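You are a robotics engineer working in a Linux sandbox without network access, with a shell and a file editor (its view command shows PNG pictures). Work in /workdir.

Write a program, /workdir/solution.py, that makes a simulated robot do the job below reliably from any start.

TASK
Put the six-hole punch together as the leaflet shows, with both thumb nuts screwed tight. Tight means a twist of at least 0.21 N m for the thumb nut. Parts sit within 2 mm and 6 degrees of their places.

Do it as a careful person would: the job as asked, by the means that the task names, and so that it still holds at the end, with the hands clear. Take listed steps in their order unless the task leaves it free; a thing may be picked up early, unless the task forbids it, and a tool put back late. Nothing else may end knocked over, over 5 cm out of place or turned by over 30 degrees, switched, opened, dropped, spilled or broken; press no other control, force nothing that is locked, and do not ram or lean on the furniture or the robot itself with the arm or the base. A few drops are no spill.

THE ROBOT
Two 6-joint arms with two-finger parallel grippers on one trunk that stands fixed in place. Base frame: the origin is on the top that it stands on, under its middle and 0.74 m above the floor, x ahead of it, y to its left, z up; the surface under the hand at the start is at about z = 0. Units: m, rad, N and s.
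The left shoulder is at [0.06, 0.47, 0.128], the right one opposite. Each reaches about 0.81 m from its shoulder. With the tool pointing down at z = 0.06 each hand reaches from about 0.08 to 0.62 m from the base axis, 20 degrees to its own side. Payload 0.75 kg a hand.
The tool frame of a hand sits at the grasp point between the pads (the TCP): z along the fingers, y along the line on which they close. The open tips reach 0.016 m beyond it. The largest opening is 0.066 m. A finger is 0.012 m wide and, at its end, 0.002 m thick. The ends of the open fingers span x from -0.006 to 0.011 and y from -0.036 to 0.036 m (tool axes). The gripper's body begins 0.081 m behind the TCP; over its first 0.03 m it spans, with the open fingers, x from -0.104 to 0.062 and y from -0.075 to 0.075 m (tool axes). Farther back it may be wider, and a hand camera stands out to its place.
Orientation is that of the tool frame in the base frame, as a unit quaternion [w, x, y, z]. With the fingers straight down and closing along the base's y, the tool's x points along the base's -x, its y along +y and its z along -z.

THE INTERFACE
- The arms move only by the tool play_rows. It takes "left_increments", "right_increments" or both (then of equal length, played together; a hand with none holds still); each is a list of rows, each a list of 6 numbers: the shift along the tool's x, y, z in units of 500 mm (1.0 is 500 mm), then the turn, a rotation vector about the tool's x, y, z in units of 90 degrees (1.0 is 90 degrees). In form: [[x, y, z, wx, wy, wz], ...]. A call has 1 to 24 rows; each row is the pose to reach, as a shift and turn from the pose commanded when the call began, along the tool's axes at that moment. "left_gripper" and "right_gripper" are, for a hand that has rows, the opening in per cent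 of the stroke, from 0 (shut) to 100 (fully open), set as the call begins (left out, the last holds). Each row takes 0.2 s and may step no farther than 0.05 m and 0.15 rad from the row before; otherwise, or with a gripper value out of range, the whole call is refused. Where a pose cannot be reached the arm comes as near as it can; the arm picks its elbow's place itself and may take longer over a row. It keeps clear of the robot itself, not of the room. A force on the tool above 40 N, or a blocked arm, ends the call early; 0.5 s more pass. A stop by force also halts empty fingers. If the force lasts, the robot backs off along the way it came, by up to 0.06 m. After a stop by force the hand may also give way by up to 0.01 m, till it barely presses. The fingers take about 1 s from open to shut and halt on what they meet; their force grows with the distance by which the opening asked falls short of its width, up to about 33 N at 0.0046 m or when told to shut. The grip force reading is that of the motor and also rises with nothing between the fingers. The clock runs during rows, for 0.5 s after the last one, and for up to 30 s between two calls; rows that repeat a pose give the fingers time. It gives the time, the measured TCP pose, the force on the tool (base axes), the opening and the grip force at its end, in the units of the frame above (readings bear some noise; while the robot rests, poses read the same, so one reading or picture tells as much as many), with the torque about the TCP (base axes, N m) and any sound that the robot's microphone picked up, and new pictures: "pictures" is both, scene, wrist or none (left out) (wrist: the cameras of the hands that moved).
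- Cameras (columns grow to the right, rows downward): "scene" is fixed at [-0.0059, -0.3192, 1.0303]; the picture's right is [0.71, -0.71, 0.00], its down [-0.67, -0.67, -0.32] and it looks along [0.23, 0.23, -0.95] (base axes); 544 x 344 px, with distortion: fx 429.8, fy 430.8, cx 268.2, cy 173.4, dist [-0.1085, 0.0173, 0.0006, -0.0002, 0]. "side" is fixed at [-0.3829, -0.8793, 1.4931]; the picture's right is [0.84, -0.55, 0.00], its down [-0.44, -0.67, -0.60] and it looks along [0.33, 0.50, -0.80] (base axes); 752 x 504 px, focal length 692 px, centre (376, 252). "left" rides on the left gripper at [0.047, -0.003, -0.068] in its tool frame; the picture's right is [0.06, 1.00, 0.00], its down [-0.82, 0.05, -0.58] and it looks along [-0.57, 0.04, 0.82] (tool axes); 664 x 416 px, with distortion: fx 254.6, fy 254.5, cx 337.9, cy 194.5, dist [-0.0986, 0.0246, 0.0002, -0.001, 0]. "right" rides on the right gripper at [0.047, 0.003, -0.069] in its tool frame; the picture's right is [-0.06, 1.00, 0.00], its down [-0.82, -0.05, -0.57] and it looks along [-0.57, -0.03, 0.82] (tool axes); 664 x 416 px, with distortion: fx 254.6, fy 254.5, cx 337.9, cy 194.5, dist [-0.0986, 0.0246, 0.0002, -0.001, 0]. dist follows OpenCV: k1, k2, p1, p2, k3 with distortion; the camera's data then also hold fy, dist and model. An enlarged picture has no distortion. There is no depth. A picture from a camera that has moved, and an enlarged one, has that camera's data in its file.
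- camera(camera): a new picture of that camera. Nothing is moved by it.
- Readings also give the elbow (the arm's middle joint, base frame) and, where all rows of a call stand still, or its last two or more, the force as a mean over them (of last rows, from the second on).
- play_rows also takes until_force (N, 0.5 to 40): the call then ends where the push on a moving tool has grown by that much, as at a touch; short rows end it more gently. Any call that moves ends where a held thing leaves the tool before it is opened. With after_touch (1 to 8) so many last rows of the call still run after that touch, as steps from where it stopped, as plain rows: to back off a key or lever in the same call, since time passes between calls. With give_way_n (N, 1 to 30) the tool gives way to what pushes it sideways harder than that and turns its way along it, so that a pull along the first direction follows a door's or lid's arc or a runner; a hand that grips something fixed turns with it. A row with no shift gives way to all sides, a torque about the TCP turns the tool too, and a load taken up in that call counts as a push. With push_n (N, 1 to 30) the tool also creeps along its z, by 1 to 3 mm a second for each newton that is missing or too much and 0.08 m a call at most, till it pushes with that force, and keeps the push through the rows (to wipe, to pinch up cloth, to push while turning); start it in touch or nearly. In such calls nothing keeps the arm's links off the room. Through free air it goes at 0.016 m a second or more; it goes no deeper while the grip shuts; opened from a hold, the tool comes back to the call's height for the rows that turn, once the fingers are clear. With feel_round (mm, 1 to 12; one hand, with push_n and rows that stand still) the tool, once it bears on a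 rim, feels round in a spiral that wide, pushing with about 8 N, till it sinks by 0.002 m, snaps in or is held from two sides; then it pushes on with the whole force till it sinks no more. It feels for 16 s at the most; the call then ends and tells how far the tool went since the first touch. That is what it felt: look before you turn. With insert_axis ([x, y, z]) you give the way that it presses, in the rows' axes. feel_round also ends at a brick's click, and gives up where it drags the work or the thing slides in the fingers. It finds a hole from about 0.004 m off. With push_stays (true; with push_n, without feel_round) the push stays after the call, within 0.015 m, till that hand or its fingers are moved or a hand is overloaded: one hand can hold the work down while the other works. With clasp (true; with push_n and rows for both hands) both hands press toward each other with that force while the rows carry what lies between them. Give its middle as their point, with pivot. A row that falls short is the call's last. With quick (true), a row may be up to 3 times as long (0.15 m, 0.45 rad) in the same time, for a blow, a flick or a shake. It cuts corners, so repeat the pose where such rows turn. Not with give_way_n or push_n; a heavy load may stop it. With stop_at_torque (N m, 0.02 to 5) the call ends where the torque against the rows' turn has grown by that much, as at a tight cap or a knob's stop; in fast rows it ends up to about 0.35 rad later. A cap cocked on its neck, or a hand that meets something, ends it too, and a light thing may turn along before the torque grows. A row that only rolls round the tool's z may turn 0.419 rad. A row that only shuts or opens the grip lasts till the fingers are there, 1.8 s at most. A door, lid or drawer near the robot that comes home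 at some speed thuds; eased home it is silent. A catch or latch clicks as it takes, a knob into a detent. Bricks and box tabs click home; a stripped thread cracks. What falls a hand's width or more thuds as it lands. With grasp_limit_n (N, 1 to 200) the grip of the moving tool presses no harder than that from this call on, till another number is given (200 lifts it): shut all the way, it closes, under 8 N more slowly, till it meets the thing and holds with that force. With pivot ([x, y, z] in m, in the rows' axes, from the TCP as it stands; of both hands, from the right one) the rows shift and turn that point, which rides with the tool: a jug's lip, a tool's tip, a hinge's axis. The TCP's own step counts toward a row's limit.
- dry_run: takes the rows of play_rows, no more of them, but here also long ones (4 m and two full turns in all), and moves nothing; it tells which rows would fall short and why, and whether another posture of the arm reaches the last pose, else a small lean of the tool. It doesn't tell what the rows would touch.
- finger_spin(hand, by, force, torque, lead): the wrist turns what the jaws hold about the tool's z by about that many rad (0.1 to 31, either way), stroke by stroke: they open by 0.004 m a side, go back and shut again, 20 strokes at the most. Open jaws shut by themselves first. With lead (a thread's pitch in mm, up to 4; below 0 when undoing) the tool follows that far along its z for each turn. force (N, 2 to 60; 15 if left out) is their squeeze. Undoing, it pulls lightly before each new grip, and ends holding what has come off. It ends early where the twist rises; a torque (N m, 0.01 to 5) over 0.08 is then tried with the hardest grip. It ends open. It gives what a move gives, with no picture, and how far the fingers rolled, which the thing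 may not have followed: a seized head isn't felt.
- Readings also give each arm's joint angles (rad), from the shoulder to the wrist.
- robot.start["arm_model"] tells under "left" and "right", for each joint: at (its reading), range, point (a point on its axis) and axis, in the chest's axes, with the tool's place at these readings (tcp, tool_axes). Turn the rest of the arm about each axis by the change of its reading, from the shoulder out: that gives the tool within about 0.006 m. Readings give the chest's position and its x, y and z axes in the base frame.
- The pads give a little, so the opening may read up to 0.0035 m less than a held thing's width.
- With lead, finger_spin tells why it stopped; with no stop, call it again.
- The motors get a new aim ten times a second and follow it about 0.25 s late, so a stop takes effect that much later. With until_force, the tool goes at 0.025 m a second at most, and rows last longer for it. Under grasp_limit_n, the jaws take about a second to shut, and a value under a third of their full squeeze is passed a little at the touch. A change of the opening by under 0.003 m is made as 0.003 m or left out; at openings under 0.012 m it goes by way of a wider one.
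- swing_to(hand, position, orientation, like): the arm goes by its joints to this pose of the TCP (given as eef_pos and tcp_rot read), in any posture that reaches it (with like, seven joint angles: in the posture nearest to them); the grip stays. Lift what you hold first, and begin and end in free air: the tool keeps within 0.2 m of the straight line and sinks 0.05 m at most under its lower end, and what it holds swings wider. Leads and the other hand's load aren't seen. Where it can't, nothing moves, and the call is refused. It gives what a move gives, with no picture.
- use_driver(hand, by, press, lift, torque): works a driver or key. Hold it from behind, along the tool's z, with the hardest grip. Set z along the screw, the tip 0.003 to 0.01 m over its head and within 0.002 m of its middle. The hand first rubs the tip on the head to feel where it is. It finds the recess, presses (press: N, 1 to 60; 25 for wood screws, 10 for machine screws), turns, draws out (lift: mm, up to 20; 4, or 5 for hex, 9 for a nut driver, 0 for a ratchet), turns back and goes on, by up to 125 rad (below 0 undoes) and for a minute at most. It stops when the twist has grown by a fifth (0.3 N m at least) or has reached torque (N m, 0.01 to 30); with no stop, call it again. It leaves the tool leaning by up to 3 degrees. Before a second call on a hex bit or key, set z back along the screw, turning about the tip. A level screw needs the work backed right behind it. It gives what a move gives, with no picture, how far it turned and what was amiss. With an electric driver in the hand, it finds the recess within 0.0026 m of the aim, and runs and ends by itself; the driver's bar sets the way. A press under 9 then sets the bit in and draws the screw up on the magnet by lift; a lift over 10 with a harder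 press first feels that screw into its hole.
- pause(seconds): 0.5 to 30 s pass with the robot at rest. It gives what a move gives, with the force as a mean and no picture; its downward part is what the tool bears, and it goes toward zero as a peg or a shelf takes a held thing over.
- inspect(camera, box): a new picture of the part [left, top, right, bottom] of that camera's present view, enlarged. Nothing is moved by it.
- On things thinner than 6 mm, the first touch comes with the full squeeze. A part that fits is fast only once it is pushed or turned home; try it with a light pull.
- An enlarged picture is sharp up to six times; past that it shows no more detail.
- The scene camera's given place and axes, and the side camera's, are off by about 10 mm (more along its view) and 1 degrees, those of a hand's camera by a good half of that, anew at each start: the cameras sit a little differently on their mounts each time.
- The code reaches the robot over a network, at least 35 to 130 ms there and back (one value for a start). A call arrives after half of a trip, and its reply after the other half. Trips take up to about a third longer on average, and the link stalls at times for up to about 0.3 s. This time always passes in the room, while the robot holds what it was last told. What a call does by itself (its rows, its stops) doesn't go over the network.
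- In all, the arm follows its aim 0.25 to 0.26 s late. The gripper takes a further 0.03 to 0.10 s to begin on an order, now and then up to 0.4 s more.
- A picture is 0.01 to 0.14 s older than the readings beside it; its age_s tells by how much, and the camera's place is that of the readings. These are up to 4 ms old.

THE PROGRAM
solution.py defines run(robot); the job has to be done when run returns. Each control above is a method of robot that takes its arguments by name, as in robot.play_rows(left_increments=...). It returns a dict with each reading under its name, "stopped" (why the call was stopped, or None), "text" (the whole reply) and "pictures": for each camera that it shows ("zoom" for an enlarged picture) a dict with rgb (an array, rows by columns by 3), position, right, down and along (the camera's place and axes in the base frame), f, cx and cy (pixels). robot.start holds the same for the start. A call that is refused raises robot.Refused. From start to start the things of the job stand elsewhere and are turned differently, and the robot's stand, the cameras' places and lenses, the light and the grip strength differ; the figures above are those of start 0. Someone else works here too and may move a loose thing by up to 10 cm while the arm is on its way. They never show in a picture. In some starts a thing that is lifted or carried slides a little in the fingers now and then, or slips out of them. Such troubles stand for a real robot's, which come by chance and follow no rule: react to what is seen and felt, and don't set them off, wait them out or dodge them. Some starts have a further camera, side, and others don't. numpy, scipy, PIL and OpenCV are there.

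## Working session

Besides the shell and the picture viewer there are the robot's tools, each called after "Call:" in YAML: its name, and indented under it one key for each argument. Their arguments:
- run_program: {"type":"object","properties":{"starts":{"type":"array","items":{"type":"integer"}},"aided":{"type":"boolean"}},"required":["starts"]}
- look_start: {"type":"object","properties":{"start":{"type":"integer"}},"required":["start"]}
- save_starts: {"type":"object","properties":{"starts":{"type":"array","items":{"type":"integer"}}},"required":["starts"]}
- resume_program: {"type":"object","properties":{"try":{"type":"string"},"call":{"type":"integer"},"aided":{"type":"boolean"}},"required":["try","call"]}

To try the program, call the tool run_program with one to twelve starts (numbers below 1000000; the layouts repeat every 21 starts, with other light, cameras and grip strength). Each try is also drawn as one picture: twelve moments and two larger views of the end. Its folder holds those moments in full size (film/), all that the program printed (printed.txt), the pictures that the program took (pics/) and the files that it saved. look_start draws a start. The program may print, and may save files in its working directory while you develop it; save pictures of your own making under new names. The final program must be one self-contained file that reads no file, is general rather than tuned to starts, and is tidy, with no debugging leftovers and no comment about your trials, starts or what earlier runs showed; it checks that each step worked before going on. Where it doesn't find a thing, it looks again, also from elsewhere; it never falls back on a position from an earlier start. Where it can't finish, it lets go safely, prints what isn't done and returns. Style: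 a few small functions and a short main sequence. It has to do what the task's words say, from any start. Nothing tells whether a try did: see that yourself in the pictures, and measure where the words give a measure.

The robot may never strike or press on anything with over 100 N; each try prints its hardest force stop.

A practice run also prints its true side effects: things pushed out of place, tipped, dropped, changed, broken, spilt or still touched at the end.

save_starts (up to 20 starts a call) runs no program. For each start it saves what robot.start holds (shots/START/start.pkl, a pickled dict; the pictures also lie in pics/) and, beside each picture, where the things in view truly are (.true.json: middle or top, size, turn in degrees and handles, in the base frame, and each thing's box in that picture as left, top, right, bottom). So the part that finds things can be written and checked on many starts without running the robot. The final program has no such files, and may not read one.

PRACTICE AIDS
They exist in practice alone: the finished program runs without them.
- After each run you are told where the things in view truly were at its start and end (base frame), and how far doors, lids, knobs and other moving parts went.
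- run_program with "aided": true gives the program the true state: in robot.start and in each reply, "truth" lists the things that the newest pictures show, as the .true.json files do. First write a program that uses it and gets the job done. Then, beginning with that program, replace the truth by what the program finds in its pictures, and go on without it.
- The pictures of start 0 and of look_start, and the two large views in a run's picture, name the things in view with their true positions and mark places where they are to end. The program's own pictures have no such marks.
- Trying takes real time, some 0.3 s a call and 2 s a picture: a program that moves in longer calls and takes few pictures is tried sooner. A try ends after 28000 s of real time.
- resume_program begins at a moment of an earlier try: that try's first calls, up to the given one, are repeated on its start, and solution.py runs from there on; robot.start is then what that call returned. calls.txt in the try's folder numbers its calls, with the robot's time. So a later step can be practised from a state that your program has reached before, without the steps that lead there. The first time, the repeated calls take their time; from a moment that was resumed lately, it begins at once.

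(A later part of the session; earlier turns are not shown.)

```bash
cd /workdir; cat src/a_geometry.py src/b_vision.py
```

```text
"""Puts the six-hole punch together with two arms and their hand cameras.

Lengths are in mm and angles in rad; a pose is a 4 x 4 matrix in the base frame.
"""
from copy import copy
from dataclasses import dataclass
from functools import cached_property
from itertools import product

import cv2
import numpy as np
from numpy.linalg import inv, norm
from scipy.spatial.transform import Rotation

RANDOM = np.random.default_rng(0)
X, Y, Z = np.eye(3)


# ---------------------------------------------------------------- poses

def pose(rotation=np.eye(3), place=(0, 0, 0)):
    T = np.eye(4)
    T[:3, :3], T[:3, 3] = rotation, place
    return T


def shift(x=0, y=0, z=0):
    return pose(place=(x, y, z))


def turn(axis, angle):
    return pose(cv2.Rodrigues(axis * float(angle))[0])


def twist(v):
    return pose(cv2.Rodrigues(np.array(v[3:], float))[0], v[:3])


def untwist(T):
    return np.r_[T[:3, 3], Rotation.from_matrix(T[:3, :3]).as_rotvec()]


def apply(T, points):
    return np.asarray(points) @ T[:3, :3].T + T[:3, 3]


def unit(v):
    return v / (norm(v, axis=-1, keepdims=True) + 1e-12)


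def spread(*sigmas):
    return np.diag(np.square(sigmas)).astype(float)


def downward(place, yaw, pitch=0, roll=0):
    """A tool pose with the fingers down; at yaw 0 the camera is on the robot's side of them."""
    return shift(*place) @ turn(Z, yaw) @ turn(Y, np.pi + pitch) @ turn(X, roll)


# ---------------------------------------------------------------- kinematics of one arm, from its shoulder

UPPER_ARM, FOREARM, HAND = np.array([59.55, 0, 300]), 300, 199.8
JOINT_AXES = (Z, Y, Y, Z, Y, Z)
LINKS = (0 * Z, UPPER_ARM, FOREARM * Z, 0 * Z, 0 * Z, HAND * Z)
LOWEST = np.array([-2.95, -1.7, .42, -2.9, .2, -2.95])
HIGHEST = np.array([2.95, 1.15, 2.95, 2.9, 2.1, 2.95])


def chain(q):
    """The frames at the shoulder and at the end of each link."""
    frames = [np.eye(4)]
    for axis, angle, link in zip(JOINT_AXES, q, LINKS):
        rotation = cv2.Rodrigues(axis * angle)[0]
        frames.append(frames[-1] @ pose(rotation, rotation @ link))
    return frames


def jacobian(q):
    frames = chain(q)
    axes = np.array([f[:3, :3] @ axis for f, axis in zip(frames, JOINT_AXES)])
    levers = [frames[-1][:3, 3] - f[:3, 3] for f in frames[:6]]
    return np.vstack([np.cross(axes, levers).T, axes.T])


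def inverse_kinematics(T):
    """Joint angles for a tool pose; not finite where it is out of reach."""
    wrist = T[:3, 3] - HAND * T[:3, 2]
    upper, crank = norm(UPPER_ARM), np.arctan2(UPPER_ARM[0], UPPER_ARM[2])
    cosine = (wrist @ wrist - upper ** 2 - FOREARM ** 2) / (2 * upper * FOREARM)
    if abs(cosine) > 1:
        return np.full(6, np.nan)
    bend = np.arccos(cosine)
    waist = np.arctan2(wrist[1], wrist[0])
    shoulder = (np.arctan2(norm(wrist[:2]), wrist[2]) - crank
                - np.arctan2(FOREARM * np.sin(bend), upper + FOREARM * cosine))
    M = (turn(Z, waist) @ turn(Y, shoulder + bend + crank)).T @ T
    return np.array([waist, shoulder, bend + crank, np.arctan2(M[1, 2], M[0, 2]),
                     np.arccos(np.clip(M[2, 2], -1, 1)), np.arctan2(M[2, 1], -M[2, 0])])


def allowed(q):
    return bool(np.all((q > LOWEST) & (q < HIGHEST)))


# ---------------------------------------------------------------- pictures

class Picture:
    """A hand camera's picture with the joint angles and the opening at which it was taken."""

    def __init__(self, data, arm):
        self.rgb, self.arm, self.q, self.opening = data["rgb"], arm, arm.q, arm.opening
        self.focal = np.array([data["f"], data.get("fy", data["f"])])
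        self.centre = np.array([data["cx"], data["cy"]]) - .5
        self.dist = data.get("dist", np.zeros(5))
        self.size = np.array(self.rgb.shape[1::-1])

    def camera(self):
        return self.arm.tool(self.q) @ self.arm.mount()

    def pixels(self, points):
        """Pixel positions of points given in the camera's frame."""
        xy = points[..., :2] / np.maximum(points[..., 2:], 2)
        k1, k2, p1, p2 = self.dist[:4]
        r2 = np.minimum(np.sum(xy * xy, -1, keepdims=True), 5)
        xy = xy * (1 + k1 * r2 + k2 * r2 * r2 + 2 * (xy @ [p2, p1])[..., None]) + r2 * [p2, p1]
        return self.centre + self.focal * xy

    def mask(self, outlines):
        """1 where none of these convex bodies (corner points in the camera's frame) hides the view."""
        free = np.ones(self.size[::-1], np.uint8)
        for corners in outlines:
            uv = self.pixels(corners[corners[:, 2] > 2]).clip(-20000, 20000).astype(np.int32)
            if len(uv):
                cv2.fillConvexPoly(free, cv2.convexHull(uv), 0)
        return cv2.erode(free, np.ones((5, 5)), borderValue=0)

    def fingers(self):
        to_camera = inv(self.arm.mount())
        return [apply(to_camera, (part + Y * self.opening / 2) * [1, side, 1])
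                for part in FINGER_PARTS for side in (1, -1)]

    def coils_filled(self):
        """A copy that shows green springs as solid green, and nothing else."""
        green = ramp(cv2.GaussianBlur(self.logarithmic(), (0, 0), .7) @ GREEN.astype(np.float32), .05, .3)
        gap = 1 + 2 * int(self.focal[0] / 90 + 1)
        green = cv2.morphologyEx(green, cv2.MORPH_CLOSE, cv2.getStructuringElement(cv2.MORPH_ELLIPSE, (gap, gap)))
        filled = copy(self)
        filled.rgb = np.uint8(100 + green[..., None] * [-50, 50, 0])
        return filled

    def logarithmic(self):
        return np.log(self.rgb.astype(np.float32) + 12)

    def linear(self):
        return cv2.GaussianBlur((self.rgb.astype(np.float32) / 255) ** 1.5, (0, 0), .7)


def ramp(values, low, high):
    return np.clip((values - low) / (high - low), 0, 1)


def sample(image, uv):
    uv = uv.astype(np.float32)
    return cv2.remap(image, uv[..., 0], uv[..., 1], cv2.INTER_LINEAR, borderMode=cv2.BORDER_REPLICATE)


# ---------------------------------------------------------------- edge models
# A model gives, for an eye point in the part's frame, rows of [point, tangent, colour]: seen from
# the eye, that colour is stronger on the left of the tangent than on its right. ANY suits bare steel.

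LIGHT, COOL, ANY = np.array([.33, .33, .33]), np.array([-1., 0, 1]), np.zeros(3)
RED, GREEN, YELLOW = np.array([1., -1, 0]), np.array([-.8, 1, -.2]), np.array([.2, .6, -1.2])


def line(a, b, colour, count):
    a, b = np.array(a, float), np.array(b, float)
    steps = (np.arange(count)[:, None] + .5) / count
    return np.c_[a + (b - a) * steps, np.tile(np.r_[unit(b - a), colour], (count, 1))]


def arc(centre, radius, colour, count, middle=0, half=np.pi):
    a = middle + half * (2 * np.arange(count) + 1 - count) / count
    return np.c_[centre + radius * np.c_[np.cos(a), np.sin(a), 0 * a],
                 -np.sin(a), np.cos(a), 0 * a, np.tile(colour, (count, 1))]


def block(eye, length, width, bottom, top, colour):
    """The outline of a box: the lower edges of the sides that face the eye, the upper ones of the others."""
    corners = np.array([[-1, -1, 0], [1, -1, 0], [1, 1, 0], [-1, 1, 0]]) * [length / 2, width / 2, 0]
    edges = []
    for a, b in zip(corners, np.roll(corners, -1, 0)):
        level = Z * (bottom if (eye - a) @ (a + b) > 0 else top)
        edges.append(line(a + level, b + level, colour, 4 + int(norm(b - a) / 8)))
    return np.vstack(edges)


def tube(eye, radius, bottom, top, colour, ends=(True, True)):
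    """The outline of a cylinder on the z axis."""
    middle, half = np.arctan2(eye[1], eye[0]), np.arccos(min(1, radius / norm(eye[:2])))
    left, right = (radius * np.array([np.cos(a), np.sin(a), 0]) for a in (middle - half, middle + half))
    count = int(half * min(top - bottom, 16) / 2)
    edges = [line(right + Z * bottom, right + Z * top, colour, count), line(left + Z * top, left + Z * bottom, colour, count)]
    for z, facing, way, shown in ((bottom, eye[2] < bottom, 1, ends[0]), (top, eye[2] > top, -1, ends[1])):
        side, span = (middle + np.pi, np.pi - half) if facing else (middle, half)
        edges.append(arc(Z * z, radius, colour * (-way if facing else way), int(span * 7) * shown, side, span))
    return np.vstack(edges)


def holes(places, z, radius, count=10):
    return np.vstack([arc([x, 0, z], radius, -LIGHT, count) for x in places])


@dataclass
class Fit:
    pose: np.ndarray
    information: np.ndarray
    quality: float


class Edges:
    """A model's edge points as one picture should show them, with their derivatives by the part's pose."""

    def __init__(self, picture, model, T, free):
        T = inv(picture.camera()) @ T
        edges = model(inv(T)[:3, 3])
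        uv = picture.pixels(apply(T, edges[:, :3]))
        column, row = uv.clip(0, picture.size - 1).astype(int).T
        seen = free[row, column] > 0
        self.points, self.uv, self.colour, self.hidden = edges[seen, :3], uv[seen], edges[seen, 6:], np.sum(~seen)
        moved = [self.points + .01 * d for d in (X, Y, Z)]
        by_shift = np.stack([picture.pixels(apply(T, m)) - self.uv for m in moved], -1) / .01
        self.tangent = unit(np.einsum("nkp,np->nk", by_shift, edges[seen, 3:6]))
        self.normal = self.tangent @ [[0, 1], [-1, 0]]
        self.motion = np.concatenate([by_shift, np.cross(self.points[:, None], by_shift)], -1)
        self.tolerance = 1 + .08 * picture.focal[0] / norm(apply(T, self.points), axis=1)
        self.slope = np.einsum("nk,nkp->np", self.normal, self.motion)

    def scatter(self, covariance):
        return np.sqrt(np.mean(np.einsum("np,pq,nq->n", self.slope, covariance, self.slope)))

    def agreement(self, image, twists, blur):
        """How well the blurred picture's gradients agree with the edges, for each of many small moves."""
        colours, which = np.unique(self.colour, axis=0, return_inverse=True)
        image = cv2.GaussianBlur(image, (0, 0), blur) @ np.float32([c if c.any() else LIGHT for c in colours]).T
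        down, right = np.gradient(image, axis=(0, 1))
        uv = np.rint(self.uv + np.moveaxis(self.motion @ twists.T, -1, 0)).astype(int)
        at = uv[..., 1].clip(0, len(image) - 1), uv[..., 0].clip(0, image.shape[1] - 1), which.ravel()
        score = np.tanh(-14 * blur * (right[at] * self.normal[:, 0] + down[at] * self.normal[:, 1]))
        return np.where(self.colour.any(1), score, abs(score)).sum(1)

    def offsets(self, image, reach):
        """The distance along each normal to the nearest clear edge in the picture, and whether there is one."""
        steps = np.arange(-reach - 1.5, reach + 1.6, .5)
        path = self.uv[:, None] + self.normal[:, None] * steps[:, None]
        profile = sum(sample(image, path + k * self.tangent[:, None]) for k in (-.8, 0, .8)) / 3
        change = (profile[:, :-2] - profile[:, 2:]) / (profile.mean((1, 2), keepdims=True) + .04)
        fall = np.where(self.colour.any(1)[:, None], np.einsum("nsc,nc->ns", change, self.colour), norm(change, axis=2) * .4)
        before, here, after, steps = fall[:, :-2], fall[:, 1:-1], fall[:, 2:], steps[2:-2]
        peaks = np.where((here >= before) & (here > after), here, 0)
        best = np.arange(len(fall)), np.argmax(peaks * np.exp(-.5 * (steps / reach) ** 2), 1)
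        fine = (before[best] - after[best]) / (before[best] - 2 * here[best] + after[best] - 1e-9)
        return steps[best[1]] + .25 * fine.clip(-1, 1), peaks[best] > .025


def rough_fit(views, model, T, covariance):
    """Random search, from a blurred picture to a sharp one."""
    images = [picture.logarithmic() for picture, _ in views]
    for _ in range(7):
        seen = [(Edges(picture, model, T, free), image) for (picture, free), image in zip(views, images)]
        seen = [(edges, image) for edges, image in seen if len(edges.uv)]
        scatter = max([edges.scatter(covariance) for edges, _ in seen], default=0)
        if scatter < 1.2:
            break
        twists = RANDOM.multivariate_normal(np.zeros(6), covariance, 1500)
        scores = sum(edges.agreement(image, twists, np.clip(scatter / 3, 1.2, 7)) for edges, image in seen)
        best = twists[np.argsort(-scores)[:24]]
        T, covariance = T @ twist(best[:5].mean(0)), np.cov(best.T) + covariance / 25
    return T


def fine_fit(views, model, T, guess, prior):
    images = [picture.linear() for picture, _ in views]
    for reach in (4.5, 3.5, 3, 2.5, 2, 2):
        information, pull, matches = np.zeros((6, 6)), prior @ untwist(inv(T) @ guess), []
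        for (picture, free), image in zip(views, images):
            edges = Edges(picture, model, T, free)
            if len(edges.uv):
                offset, found = edges.offsets(image, round(reach * np.median(edges.tolerance)))
                misfit = offset / edges.tolerance
                weighted = edges.slope.T * found / (1 + (2.5 * misfit / reach) ** 2) ** 2 / (.7 * edges.tolerance) ** 2
                information, pull = information + weighted @ edges.slope, pull + weighted @ offset
                matches.extend(found & (abs(misfit) < 1))
        T = T @ twist(np.linalg.solve(information + prior, pull))
    return Fit(T, information, np.sum(matches) / (len(matches) + 8))


def fit(pictures, model, guess, covariance, hidden_by=Picture.fingers, tries=3):
    """The pose near a guess at which a model's edges best match the pictures."""
    views, fits = [(picture, picture.mask(hidden_by(picture))) for picture in pictures], []
    while len(fits) < tries and all(f.quality < .8 for f in fits):
        fits.append(fine_fit(views, model, rough_fit(views, model, guess, covariance), guess, inv(covariance)))
    return max(fits, key=lambda f: f.quality)
```

```bash
cd /workdir; cat src/c_parts.py src/d_arm.py
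```

```text
# ---------------------------------------------------------------- the gripper

# Convex pieces that cover one finger in the pictures; in the tool frame, y counted outward from its pad.
FINGER_PARTS = [np.array([[6.5, -.7, 17], [-3, -.7, 17], [10.5, 4, 13], [14.5, 14, -8], [14.5, -.5, -8],
                          [-17, 2, -22], [-17, 20, -22]]),
                np.array([[14.5, 14, -8], [14.5, 0, -8], [-17, 2, -22], [-22, 0, -60], [24, 30, -50],
                          [24, 45, -40], [16, 45, -22]])]
PINCH = np.array([2, 0, 11])


def finger_edges(opening):
    edges = []
    for a, b in (((5, 0, 16.1), (-1, -.1, 16)), ((-2.63, .22, 13), (-14.5, 3.55, -20)),
                 ((13.12, 12.59, -8), (9.17, 3.62, 12))):
        a, b = a + Y * opening / 2, b + Y * opening / 2
        edges += [line(a, b, COOL / 2 - LIGHT, 20), line(b * [1, -1, 1], a * [1, -1, 1], COOL / 2 - LIGHT, 20)]
    return np.vstack(edges)


def gripper_balls(opening):
    """Rows of [centre, radius] that cover the fingers, the camera, the body and the wrist."""
    balls = []
    for back in (0, 3, 7, 12, 18, 25, 33, 42, 52, 63, 75):
        front, rear = min(5 + back, 8.4 + .2 * back), -1 - .38 * back
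        balls += [(x, side * (opening / 2 + y), 16 - back, .04 * back) for x in np.linspace(rear, front, 3)
                  for y in np.linspace(0, 2 + .44 * back, 2 + back // 20) for side in (1, -1)]
    balls += [(x, y, z, 8) for x, z in ((57, -63), (44, -72), (64, -74)) for y in (-16, 0, 16)]
    balls += [(x, y, -89, 10) for x in np.linspace(-98, 56, 12) for y in np.linspace(-69, 69, 11)]
    balls += [(x, y, -112, 15) for x, y in product((-92, -55, -18, 16, 50), (-63, -21, 21, 63))]
    return np.array(balls + [(0, 0, z, 55) for z in (-150, -200)])


# ---------------------------------------------------------------- the things

STUDS, POSTS = (-126, 126), (-83, 83)
PUNCHES = (-63.5, -44.5, -25.5, 25.5, 44.5, 63.5)
BOARD_SPOTS = list(product((0, 50), (-45, 0, 45)))
LEAN = turn(Y, np.radians(-60))


@dataclass(eq=False)
class Solid:
    """A box, or with a radius a cylinder, that stands upright in its frame."""
    frame: np.ndarray
    half: np.ndarray
    radius: float = 0

    @cached_property
    def bounds(self):
        return self.corners().min(0), self.corners().max(0)

    def moved(self, T):
        return Solid(T @ self.frame, self.half, self.radius)

    def distance(self, points):
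        beyond = abs(apply(inv(self.frame), points)) - self.half
        across = norm(np.maximum(beyond[..., :2], 0), axis=-1) + np.minimum(beyond[..., :2].max(-1), 0) - self.radius
        return np.hypot(np.maximum(across, 0), np.maximum(beyond[..., 2], 0)) + np.minimum(np.maximum(across, beyond[..., 2]), 0)

    def corners(self):
        rim = (arc(0 * Z, self.radius, ANY, 16)[:, :2] if self.radius else
               self.half[:2] * list(product(np.linspace(-1, 1, 2 + int(self.half[0] / 10)), (-1, 1))))
        return apply(self.frame, [(*xy, z) for xy in rim for z in (-self.half[2], self.half[2])])


def box(length, width, bottom, top, x=0):
    return Solid(shift(x, 0, (bottom + top) / 2), np.array([length, width, top - bottom]) / 2)


def cylinder(radius, bottom, top, x=0, y=0):
    return Solid(shift(x, y, (bottom + top) / 2), Z * (top - bottom) / 2, radius)


@dataclass(eq=False)
class Kind:
    """A sort of thing. Its frame lies in the middle of its underside, x along a bar and z along a round part."""
    name: str
    solids: list
    edges: callable
    likeness: callable
    spot: tuple      # length, width and height of what shows from above; a round spot has no length
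    grip: tuple = ()  # width between the pads, and height of the pinch

    @property
    def round(self):
        return self.spot[0] == 0


def grey(cool, green, light):
    return ramp(cool, .15, .3) * ramp(cool, .85, .65)


def steel(cool, green, light):
    return ramp(cool, .05, .45) * ramp(green, .12, .06)


def red(cool, green, light):
    return ramp(green, -.12, -.25)


def pale_wood(cool, green, light):
    return ramp(light, 0, .3) * ramp(green, 0, .03)


def ring(eye, inner, outer, bottom, top):
    face = Z * (top if eye[2] > (bottom + top) / 2 else bottom)
    return np.vstack([tube(eye, outer, bottom, top, ANY, (eye[2] > bottom, eye[2] < top)),
                      arc(face, outer, ANY, 36), arc(face, inner, ANY, 24)])


def pin_edges(eye):
    hidden = 4.4 * (eye[2] - 30) / norm(eye[:2])
    edges = [tube(eye, 7, 30, 39.1, ANY), tube(eye, 2.6, 0, np.clip(29 - hidden, 1, 20), ANY, (True, False))]
    return np.vstack(edges + [arc(Z * 40, 6.15, ANY, 28 * (eye[2] > 45))])


FOOT = Kind("foot", [box(310, 86, 0, 16), *(cylinder(4, 16, 58, x) for x in STUDS)],
            lambda eye: np.vstack([block(eye, 309, 85, 2.4, 16, COOL), block(eye, 145, 9, 16.9, 16.9, -LIGHT)]),
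            grey, (310, 86, 16))
DIE = Kind("die plate", [box(284, 30, 0, 6)],
           lambda eye: np.vstack([block(eye, 284, 30.1, 6, 6, (COOL + LIGHT) / 2), holes(STUDS, 6, 4.2, 14), holes(PUNCHES, 6, 2.6)]),
           grey, (284, 30, 14), (30, 5.5))
GUIDE = Kind("guide bar", [box(284, 30, 0, 14), *(cylinder(4, 14, 59, x) for x in POSTS)],
             lambda eye: np.vstack([block(eye, 284, 29.8, .1, 13.9, COOL), holes(STUDS, 14, 4.4, 14), holes(PUNCHES, 11, 3),
                                    *(arc([x, 0, 14], 7.05, ANY, 12) for x in PUNCHES)]),
             lambda cool, green, light: ramp(cool, .65, .9), (284, 30, 20), (30, 6.5))
PRESS = Kind("press bar", [box(190, 26, 0, 12), cylinder(20, 12, 35)],
             lambda eye: np.vstack([block(eye, 190, 25.8, .2, 11.8, RED), holes(POSTS, 12, 4.5, 14)]),
             red, (190, 26, 18), (40, 26))
COLLAR = Kind("spacer collar", [cylinder(11, 0, 8)], lambda eye: ring(eye, 4.4, 11, 0, 8), steel, (0, 22, 8), (22, 6.5))
NUT = Kind("thumb nut", [cylinder(14, 0, 15)], lambda eye: ring(eye, 4.35, 13.6, 5, 15),
           lambda cool, green, light: ramp(cool, -.2, -.4) * ramp(green, -.05, .05), (0, 28, 12), (28, 11))
SPRING = Kind("spring", [cylinder(6.5, 0, 20)], lambda eye: tube(eye, 6.25, .7, 19.3, GREEN),
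              lambda cool, green, light: ramp(green, .1, .25) * ramp(cool, -.2, 0), (0, 14, 10), (13, 13))
PIN = Kind("pin", [cylinder(7, 30, 40), cylinder(2.6, 0, 30)], pin_edges, steel, (0, 13, 40), (14, 35))
PEG_BOARD = Kind("peg board", [box(150, 140, 0, 6), box(95, 140, 0, 10, 27.5), cylinder(3.5, 0, 12, -51, -35),
                               *(cylinder(3.5, 0, 17, *spot) for spot in BOARD_SPOTS)],
                 lambda eye: block(eye, 150, 140, 6, 8, LIGHT), pale_wood, (150, 140, 8))
PIN_BLOCK = Kind("pin block", [box(150, 140, 0, 6), box(95, 140, 0, 22, 27.5), cylinder(3.5, 0, 12, -51, 35)],
                 lambda eye: np.vstack([block(eye - X * 27.5, 95, 140, 22, 22, LIGHT) + 27.5 * np.eye(9)[0],
                                        *(arc([*spot, 22], 3.2, -LIGHT, 10) for spot in BOARD_SPOTS)]),
                 pale_wood, (150, 140, 14))


def leaflet_edges(eye):
    """The dark panel with the view from above, and the red bar in it."""
    edges = np.vstack([block(eye, 50, 183, 0, 0, -LIGHT), block(eye, 15, 112, 0, 0, RED)])
    return np.c_[apply(LEAN @ shift(52.5), edges[:, :3]) - X * 26, apply(LEAN, edges[:, 3:6]), edges[:, 6:]]


LEAFLET = Kind("leaflet", [box(400, 424, -200, 1, 200).moved(shift(-26, 101) @ LEAN)], leaflet_edges,
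               red, (112, 16, 45))

ROBOT_BODY = [cylinder(52, 0, 42), cylinder(47, 0, 75), cylinder(32, 0, 120), cylinder(18, 0, 900),
              *(cylinder(radius, 0, top, 60, y) for y in (470, -470) for radius, top in ((110, 10), (82, 48), (64, 170))),
              *(box(160, 110, 0, 75, -40).moved(shift(y=y)) for y in (470, -470))]


@dataclass(eq=False)
class Thing:
    kind: Kind
    pose: np.ndarray
    fitted: bool = False

    @property
    def upright(self):
        return self.pose[2, 2] > .7

    def solids(self):
        return [solid.moved(self.pose) for solid in self.kind.solids]

    def corners(self):
        return np.vstack([solid.corners() for solid in self.solids()])


# ---------------------------------------------------------------- an arm

ERROR_SIGMAS = np.r_[.03, .02, .02, .07, .03, .05, 6, 6, 6, .012, .012, .012, 2.5, 2.5, 2.5, .003, .003, .003]
ROW_UNITS = np.r_[500, 500, 500, np.full(3, np.pi / 2)]
SOFTNESS = np.array([.7, .7, 1.5, 2.5, 2.5, 2.5]) / 1000


class Setback(Exception):
    """Something did not go as planned."""


def slack(q):
    """How far each joint sags from its command, and how far round that its friction holds it."""
    elbow, wrist = (frame[:2, 3] @ [np.cos(q[0]), np.sin(q[0])] for frame in chain(q)[2:4])
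    sag = .003 + 18e-6 * elbow + 35e-6 * wrist
    return np.array([0, sag, .005, 0, .001, 0]), np.array([.003, .8 * sag, .007, .0035, .0035, .004])


def between(a, b, step=40):
    """Joint angles from a on to b, so many that the tool moves by a step at most from one to the next."""
    motions = np.array([jacobian(a + (b - a) * t) @ (b - a) for t in np.linspace(0, 1, 5)])
    count = int(max(norm(motions[:, :3], axis=1).max(), norm(motions[:, 3:], axis=1).max() * 320) / step) + 1
    return [a + (b - a) * (k + 1) / count for k in range(count)]


class Arm:
    """One arm. Its errors are six joint offsets, the twist of its camera's mount and that of its base."""

    def __init__(self, robot, side):
        self.robot, self.side = robot, side
        self.sign = 1 if side == "left" else -1
        self.shoulder = shift(60, 470 * self.sign, 128)
        self.errors = np.zeros(18)
        self.read(robot.start)
        self.command = self.q
        data = robot.start["pictures"][side]
        self.lens = Picture(data, self)
        camera = pose(np.c_[data["right"], data["down"], data["along"]], np.array(data["position"]) * 1000)
        self.given_mount = twist(untwist(inv(self.tool(self.q)) @ camera))

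    def tool(self, q):
        return self.shoulder @ twist(self.errors[12:]) @ chain(q + self.errors[:6])[-1]

    def mount(self):
        return self.given_mount @ twist(self.errors[6:12])

    def joints(self, T):
        return inverse_kinematics(inv(self.shoulder @ twist(self.errors[12:])) @ T) - self.errors[:6]

    def read(self, reply):
        """Takes in a reply; the coarse joint readings are refined by the finer pose reading."""
        self.opening = reply[self.side + "_grip_width"] * 1000
        angles = np.array(reply[self.side + "_joint angles"])[[0, 1, 3, 4, 5, 6]]
        q = angles * [-self.sign, 1, 1, -self.sign, 1, -self.sign]
        T = self.shoulder @ chain(q)[-1]
        rotation = Rotation.from_quat(np.roll(reply[self.side + "_tcp_rot"], -1))
        gap = np.r_[np.array(reply[self.side + "_eef_pos"]) * 1000 - T[:3, 3],
                    (rotation * Rotation.from_matrix(T[:3, :3].T)).as_rotvec()]
        weights = 1 / np.r_[.05, .05, .05, 8e-4, 8e-4, 8e-4]
        rows = np.vstack([jacobian(q) * weights[:, None], np.eye(6) / 6e-4])
        self.q = q + np.linalg.lstsq(rows, np.r_[gap * weights, np.zeros(6)], rcond=None)[0]
        return reply

    def play(self, commands, opening=None, step=40, **options):
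        """Commands these joint angles one after the other."""
        path = [q for a, b in zip([self.command, *commands], commands) for q in between(a, b, step)]
        if opening is not None:
            options[self.side + "_gripper"] = float(np.clip(opening / .66, 0, 100))
        for piece in (path[k:k + 24] for k in range(0, len(path), 24)):
            origin = inv(chain(self.command)[-1])
            options[self.side + "_increments"] = [(untwist(origin @ chain(q)[-1]) / ROW_UNITS).tolist() for q in piece]
            stopped = self.read(self.robot.play_rows(**options))["stopped"]
            self.command = piece[-1]
            if stopped:
                self.swing(self.q - slack(self.q)[0])
                raise Setback(f"the {self.side} arm was stopped: {stopped}")

    def swing(self, command):
        """Gives the command outright, where rows give it only as a change."""
        T = self.shoulder @ chain(command)[-1]
        like = np.insert(command * [-self.sign, 1, 1, -self.sign, 1, -self.sign], 2, 0)
        self.read(self.robot.swing_to(hand=self.side, position=(T[:3, 3] / 1000).tolist(), like=like.tolist(),
                                      orientation=np.roll(Rotation.from_matrix(T[:3, :3]).as_quat(), 1).tolist()))
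        self.command = command

    def follow(self, goals, extra=0, **options):
        """Goes through joint goals, leading each joint by its friction, and rests without that lead."""
        commands = []
        for last, goal in zip([self.q, *goals], goals):
            sag, friction = slack(goal)
            lead = friction * np.tanh((goal - last) / SOFTNESS) + extra - sag
            commands += [last + lead, goal + lead]
        self.play([*commands, commands[-1], commands[-1], goal - sag], **options)

    def glide(self, T, step=8, **options):
        """Moves the tool along a straight line."""
        start = self.tool(self.q)
        way = untwist(inv(start) @ T)
        count = 1 + int(norm(way[:3]) / 20)
        goals = [self.joints(start @ twist(way * (k + 1) / count)) for k in range(count)]
        if not np.isfinite(goals).all():
            raise Setback("a pose is out of reach")
        self.follow(goals, step=step, **options)

    def settle(self, T, tolerances, point=PINCH, hovering=False):
        """Nudges the joints till a point of the tool is where pose T has it, or hovers where the shoulder alone takes it there."""
        goal, extra = self.joints(T), np.zeros((2, 6))
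        motion = jacobian(goal)
        motion[:3] += np.cross(motion[3:].T, T[:3, :3] @ point).T
        if hovering:
            motion = motion - np.outer(motion[:, 1], motion[2] / motion[2, 1])
        motion = motion / np.array(tolerances)[:, None]
        for _ in range(7):
            before, error = self.q, motion @ (goal - self.q)
            note("    err", error)  # DEV
            if abs(error).max() < 1:
                return
            step = np.linalg.lstsq(np.vstack([motion, np.eye(6) / .005]), np.r_[error, np.zeros(6)], rcond=None)[0]
            way, pushed = (np.int_(step > 0), np.arange(6)), np.tanh(abs(step) / SOFTNESS)
            self.follow([before + step], extra[way] * pushed)
            extra[way] += .7 * pushed * (before + step - self.q)

    def dipped(self, drop):
        """The joint angles at which the shoulder alone has lowered the tool so far."""
        return self.q - np.eye(6)[1] * drop / jacobian(self.q)[2, 1]

    def sway(self, goal, swing):
        """Goes to a joint goal while the three wrist joints circle, wider and wider, up to these angles."""
        sag, friction = slack(goal)
        lead = friction * np.tanh((goal - self.q) / SOFTNESS) - sag
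        t = np.linspace(0, 1, 22)[:, None]
        path = self.q + np.minimum(1, 3 * t) * (goal - self.q) + lead
        path[:, 3:] += (.3 + .7 * t) * swing * np.sin(2 * np.pi * t * [4, 4, 5.5] + [0, np.pi / 2, 0])
        self.play([*path, goal + lead, goal - sag])

    def grip(self, opening, **options):
        self.play([self.command] * 4, opening, **options)

    def spin(self, **options):
        reply = self.read(self.robot.finger_spin(hand=self.side, **options))
        self.swing(self.q - slack(self.q)[0])
        return reply

    def look(self, points=None):
        """A picture: of the whole view, or enlarged round these points."""
        if points is None:
            return Picture(self.robot.camera(camera=self.side)["pictures"][self.side], self)
        uv = self.lens.pixels(apply(inv(self.tool(self.q) @ self.mount()), points))
        half = np.clip(max((np.ptp(uv, axis=0) + 40) / self.lens.size), .2, 1) * self.lens.size / 2
        middle = np.clip((uv.min(0) + uv.max(0)) / 2, half, self.lens.size - half)
        return self.zoom(np.r_[middle - half, middle + half])

    def zoom(self, frame):
        return Picture(self.robot.inspect(camera=self.side, box=[int(v) for v in frame])["pictures"]["zoom"], self)
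```

```bash
cd /workdir; cat src/e_scene.py src/f_calib.py src/g_plan.py
```

```text
# ---------------------------------------------------------------- finding things on the table

TABLE = np.array([[-110, -540], [610, 560]])


def table_grid(step, region=TABLE):
    return np.stack(np.meshgrid(*(np.arange(a, b, step) for a, b in region.T), [0.], indexing="ij"), -1)[:, :, 0]


def wood_colour(pictures):
    pixels = np.vstack([p.logarithmic()[::8, ::8][p.mask(p.fingers())[::8, ::8] > 0] for p in pictures])
    chroma = pixels @ np.array([COOL, [-.5, 1, -.5]]).T
    return np.median(chroma[chroma[:, 0] < np.percentile(chroma[:, 0], 70)], axis=0)


def colours(picture, free):
    """Coolness, greenness and lightness of each pixel, against the wood of the table."""
    image = cv2.GaussianBlur(picture.logarithmic(), (0, 0), 1) @ np.float32([COOL, [-.5, 1, -.5], LIGHT]).T
    return image - np.float32([*picture.arm.wood, np.median(image[::4, ::4, 2][free[::4, ::4] > 0])])


def top_view(pictures, likeness, grid):
    """The mean likeness of the grid's points in the pictures that show them, and how well they are shown."""
    total, shown = np.zeros((2, *grid.shape[:2]), np.float32)
    for picture in pictures:
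        points, free = apply(inv(picture.camera()), grid).astype(np.float32), picture.mask(picture.fingers())
        uv = picture.pixels(points)
        weight = sample(free, uv) * (points[..., 2] > 20) * picture.focal[0] / norm(points, axis=-1)
        total += weight * sample(likeness(*np.moveaxis(colours(picture, free), -1, 0)), uv)
        shown += weight
    return total / (shown + 1e-6), ramp(shown, 0, .5)


def candidates(pictures, kind, grid, count):
    """Poses on the grid at which a spot of the kind's colour and shape stands out most from its surroundings."""
    (length, width, height), step = kind.spot, grid[1, 0, 0] - grid[0, 0, 0]
    image, shown = top_view(pictures, kind.likeness, grid + Z * height)
    reach = step * int((max(length, width) / 2 + 25) / step)
    offsets = table_grid(step, np.array([[-reach, -reach], [reach + 1, reach + 1]]))
    found = []
    for yaw in [0] if kind.round else np.arange(-np.pi / 2, np.pi / 2, 10 / length):
        outside = (norm(offsets, axis=-1) - width / 2 if kind.round else
                   np.max(abs(apply(turn(Z, -yaw), offsets))[..., :2] - [length / 2, width / 2], -1))
        means = []
        for zone in ((outside < 0) & (outside > -20), (outside > 2) & (outside < min(12, width / 2))):
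            total, seen = (cv2.filter2D(m, -1, np.float32(zone / zone.sum()), borderType=cv2.BORDER_CONSTANT)
                           for m in (image * shown, shown))
            means.append(total / (seen + .15))
        score = means[0] - means[1]
        peaks = (score == cv2.dilate(score, np.ones((9, 9)))) & (score > max(.08, score.max() / 8))
        found += [(value, yaw, place) for value, place in zip(score[peaks], grid[peaks])]
    chosen = []
    for _, yaw, place in sorted(found, key=lambda f: -f[0]):
        if len(chosen) < count and all(norm(T[:3, 3] - place) > max(12, width * .8) for T in chosen):
            chosen.append(shift(*place) @ turn(Z, yaw))
    return chosen


def best_views(pictures, kind, T, count=3):
    def worth(picture):
        edges = Edges(picture, kind.edges, T, picture.mask(picture.fingers()))
        return len(edges.uv) ** 2 / (len(edges.uv) + edges.hidden) * picture.focal[0] / norm(picture.camera()[:3, 3] - T[:3, 3])
    scored = sorted(((worth(picture), picture) for picture in pictures), key=lambda s: -s[0])
    return [picture for value, picture in scored[:count] if value > 0]


def fit_kind(pictures, kind, guess, covariance, **options):
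    if kind is SPRING:
        pictures = [picture.coils_filled() for picture in pictures]
    return fit(pictures, kind.edges, guess, covariance, **options)


def lying_poses(kind, T):
    """Poses of a round part that lies on its side at T."""
    height, radius = kind.solids[0].corners()[:, 2].max(), kind.grip[0] / 2
    slope, middle = (.15, 30) if kind is PIN else (0, height / 2)
    return [T @ turn(Z, yaw) @ shift(z=radius) @ turn(Y, np.pi / 2 - slope) @ shift(z=-middle)
            for yaw in np.arange(0, 2 * np.pi if kind is PIN else np.pi, np.pi / 6)]


def identify(pictures, kind, T):
    """The best fit of a thing of this kind that rests near T, in whichever way."""
    if kind in (PEG_BOARD, PIN_BLOCK, LEAFLET):
        quarters = (1, 3) if kind is LEAFLET else range(4)
        T = max((T @ turn(Z, k * np.pi / 2) for k in quarters), key=lambda option: option[0, 0])
        return fit_kind(best_views(pictures, kind, T), kind, T, spread(6, 6, 1, .002, .002, .05))
    if not kind.round:
        T, covariance = (T, spread(5, 4, 1, .005, .005, .02)) if kind is FOOT else (T @ shift(z=8), spread(5, 4, 5, .01, .04, .02))
        return fit_kind(best_views(pictures, kind, T, 4), kind, T, covariance)
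    views = best_views(pictures, kind, T)
    fits = [fit_kind(views, kind, T, spread(2, 2, 1.5, .01, .01, .001), tries=2)]
    if kind is SPRING and fits[0].quality < .75:
        fits += [fit_kind(views, kind, L, spread(1.5, 3, 3, .2, .05, .001), tries=1) for L in lying_poses(kind, T)]
    return max(fits, key=lambda f: f.quality)


# ---------------------------------------------------------------- self-calibration

class Calibration:
    """Finds the arms' errors, and the poses of things at rest, from sightings in many pictures."""

    def __init__(self, arms, poses):
        self.arms, self.poses, self.sightings = arms, poses, []
        self.adjust()

    def predict(self, picture, thing):
        """A thing's pose before the camera (thing None: the fingers), and its derivative by the unknowns."""
        arm = picture.arm

        def seen():
            return inv(arm.mount()) if thing is None else inv(picture.camera()) @ self.poses[thing]

        now, errors, derivative = seen(), arm.errors, np.zeros((6, 36 + 6 * len(self.poses)))
        for k, step in enumerate(np.eye(18) * 1e-4):
            arm.errors = errors + step
            derivative[:, 18 * self.arms.index(arm) + k] = untwist(inv(now) @ seen()) / 1e-4
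        arm.errors = errors
        if thing is not None:
            derivative[:, 36 + 6 * thing:42 + 6 * thing] = np.eye(6)
        return now, derivative

    def sight(self, picture, model, thing=None):
        """Looks for a thing in a picture, as far round as the unknowns allow; tells whether it was seen."""
        now, derivative = self.predict(picture, thing)
        covariance = 2 * derivative @ self.covariance @ derivative.T + spread(1.5, 1.5, 1.5, .008, .008, .008)
        found = fit([picture], model, picture.camera() @ now, covariance, *([] if thing is not None else [lambda p: []]))
        if found.quality > .6:
            weight = found.information @ inv(3 * np.eye(6) + spread(.2, .2, .2, 7e-4, 7e-4, 7e-4) @ found.information)
            self.sightings.append((picture, thing, inv(picture.camera()) @ found.pose, weight))
        return found.quality > .6

    def adjust(self):
        """Robust least squares. The first thing lies flat on the table and so fixes the heights."""
        sigmas = np.r_[ERROR_SIGMAS, ERROR_SIGMAS, 15, 15, .2, 1e-3, 1e-3, .05, np.tile([5, 5, 5, .03, .03, .03], len(self.poses) - 1)]
        for _ in range(3):
            wanted = np.zeros(len(sigmas))
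            wanted[:36] = -np.concatenate([arm.errors for arm in self.arms])
            wanted[38:41] = -self.poses[0][2, 3], *np.cross(Z, self.poses[0][2, :3])[:2]
            matrix, pull = np.diag(sigmas ** -2), wanted / sigmas ** 2
            for picture, thing, seen, weight in self.sightings:
                now, derivative = self.predict(picture, thing)
                gap = untwist(inv(now) @ seen)
                weighted = derivative.T @ weight / np.sqrt(1 + gap @ weight @ gap / 10)
                matrix, pull = matrix + weighted @ derivative, pull + weighted @ gap
            self.covariance = inv(matrix)
            step = self.covariance @ pull
            for arm, change in zip(self.arms, step[:36].reshape(2, 18)):
                arm.errors = arm.errors + change
            self.poses = [T @ twist(change) for T, change in zip(self.poses, step[36:].reshape(-1, 6))]


# ---------------------------------------------------------------- planning

def clearance(T, balls, solids):
    """The least distance between balls that ride with a tool at T and the solids."""
    points = apply(T, balls[:, :3])
    low, high = points.min(0) - 60, points.max(0) + 60
    near = (s for s in solids if np.all(s.bounds[0] < high) and np.all(s.bounds[1] > low))
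    return min([np.min(points[:, 2] - balls[:, 3]) + 5, *(np.min(s.distance(points) - balls[:, 3]) for s in near)])


def grasp(kind, pitch):
    """The tool's pose in the frame of a part that it holds; a nut has to sit on the wrist's axis."""
    return downward(Z * kind.grip[1], 0, pitch) @ shift(*-PINCH * [kind is not NUT, 1, 1])


def symmetries(kind, upright=True):
    """Turns of a part's frame that leave the part as it is."""
    turns = [turn(Z, yaw) for yaw in np.linspace(0, 2 * np.pi, 24 if kind.round and upright else 2, endpoint=False)]
    if upright or kind is PIN:
        return turns
    return turns + [S @ shift(z=2 * kind.solids[0].half[2]) @ turn(X, np.pi) for S in turns]


def merit(arm, T, rise, balls, solids):
    """How well the arm can come down on a tool pose from so far above it."""
    low, high = arm.joints(T), arm.joints(shift(z=rise) @ T)
    if not (allowed(low) and allowed(high)) or T[2, 2] > -.4:
        return -np.inf
    gap = clearance(T, balls, solids)
    strain = 4 * max(0, .8 - high[2]) + 3 * max(0, .5 - low[4]) + 2 * max(0, abs(low[5]) - 2.3) + .15 * abs(low[5]) + .5 * abs(low[3])
    return min(gap, 5) + 3 * min(gap, 0) - strain - norm(T[:2, 3] - arm.shoulder[:2, 3]) / 150


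def raised(arm, q, rise):
    """The same posture with the wrist swung up round the shoulder, which is always in reach."""
    T, wrist = arm.tool(q), chain(q)[3][:3, 3]
    inward = np.sqrt(max(wrist @ wrist - (wrist[2] + rise) ** 2, 0)) - norm(wrist[:2])
    return arm.joints(shift(*unit(wrist[:2]) * inward * (q[2] < 1), rise) @ T)


def routes(arm, goal):
    """Ways to a joint goal as lists of waypoints, the low and short ones first."""
    for height, detour in product((0, 90, 125, 170, 230), (None, 300, 400)):
        ends = [raised(arm, q, max(0, height - arm.tool(q)[2, 3])) for q in (arm.q, goal)]
        if detour:
            middle = arm.tool((ends[0] + ends[1]) / 2)
            middle[:3, 3] = detour - 50, arm.sign * (550 - detour), max(height, middle[2, 3])
            ends.insert(1, arm.joints(middle))
        if all(allowed(q) for q in ends[:-1] if q is not ends[0]) and np.isfinite(ends).all():
            yield ends + [goal]


def route(arm, goal, balls, solids):
    """The first way that keeps well clear, or else the clearest."""
    ends = [arm.tool(q) for q in (arm.q, goal)]
    tight = [clearance(T, balls, solids) for T in ends]
    best, most = None, -np.inf
    for waypoints in routes(arm, goal):
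        spare = np.inf
        for T in (arm.tool(q) for a, b in zip([arm.q, *waypoints], waypoints) for q in between(a, b, 15)):
            needed = min(22, *(gap - 2 + .3 * norm((T - end)[:2] @ [[90, 0], [0, 0], [0, 0], [0, 1]]) for gap, end in zip(tight, ends)))
            spare = min(spare, clearance(T, balls, solids) - needed)
            if spare < most:
                break
        if spare > most:
            best, most = waypoints, spare
        if most > 0:
            break
    if most < -18:
        raise Setback(f"the {arm.side} arm has no clear way")
    return best
```

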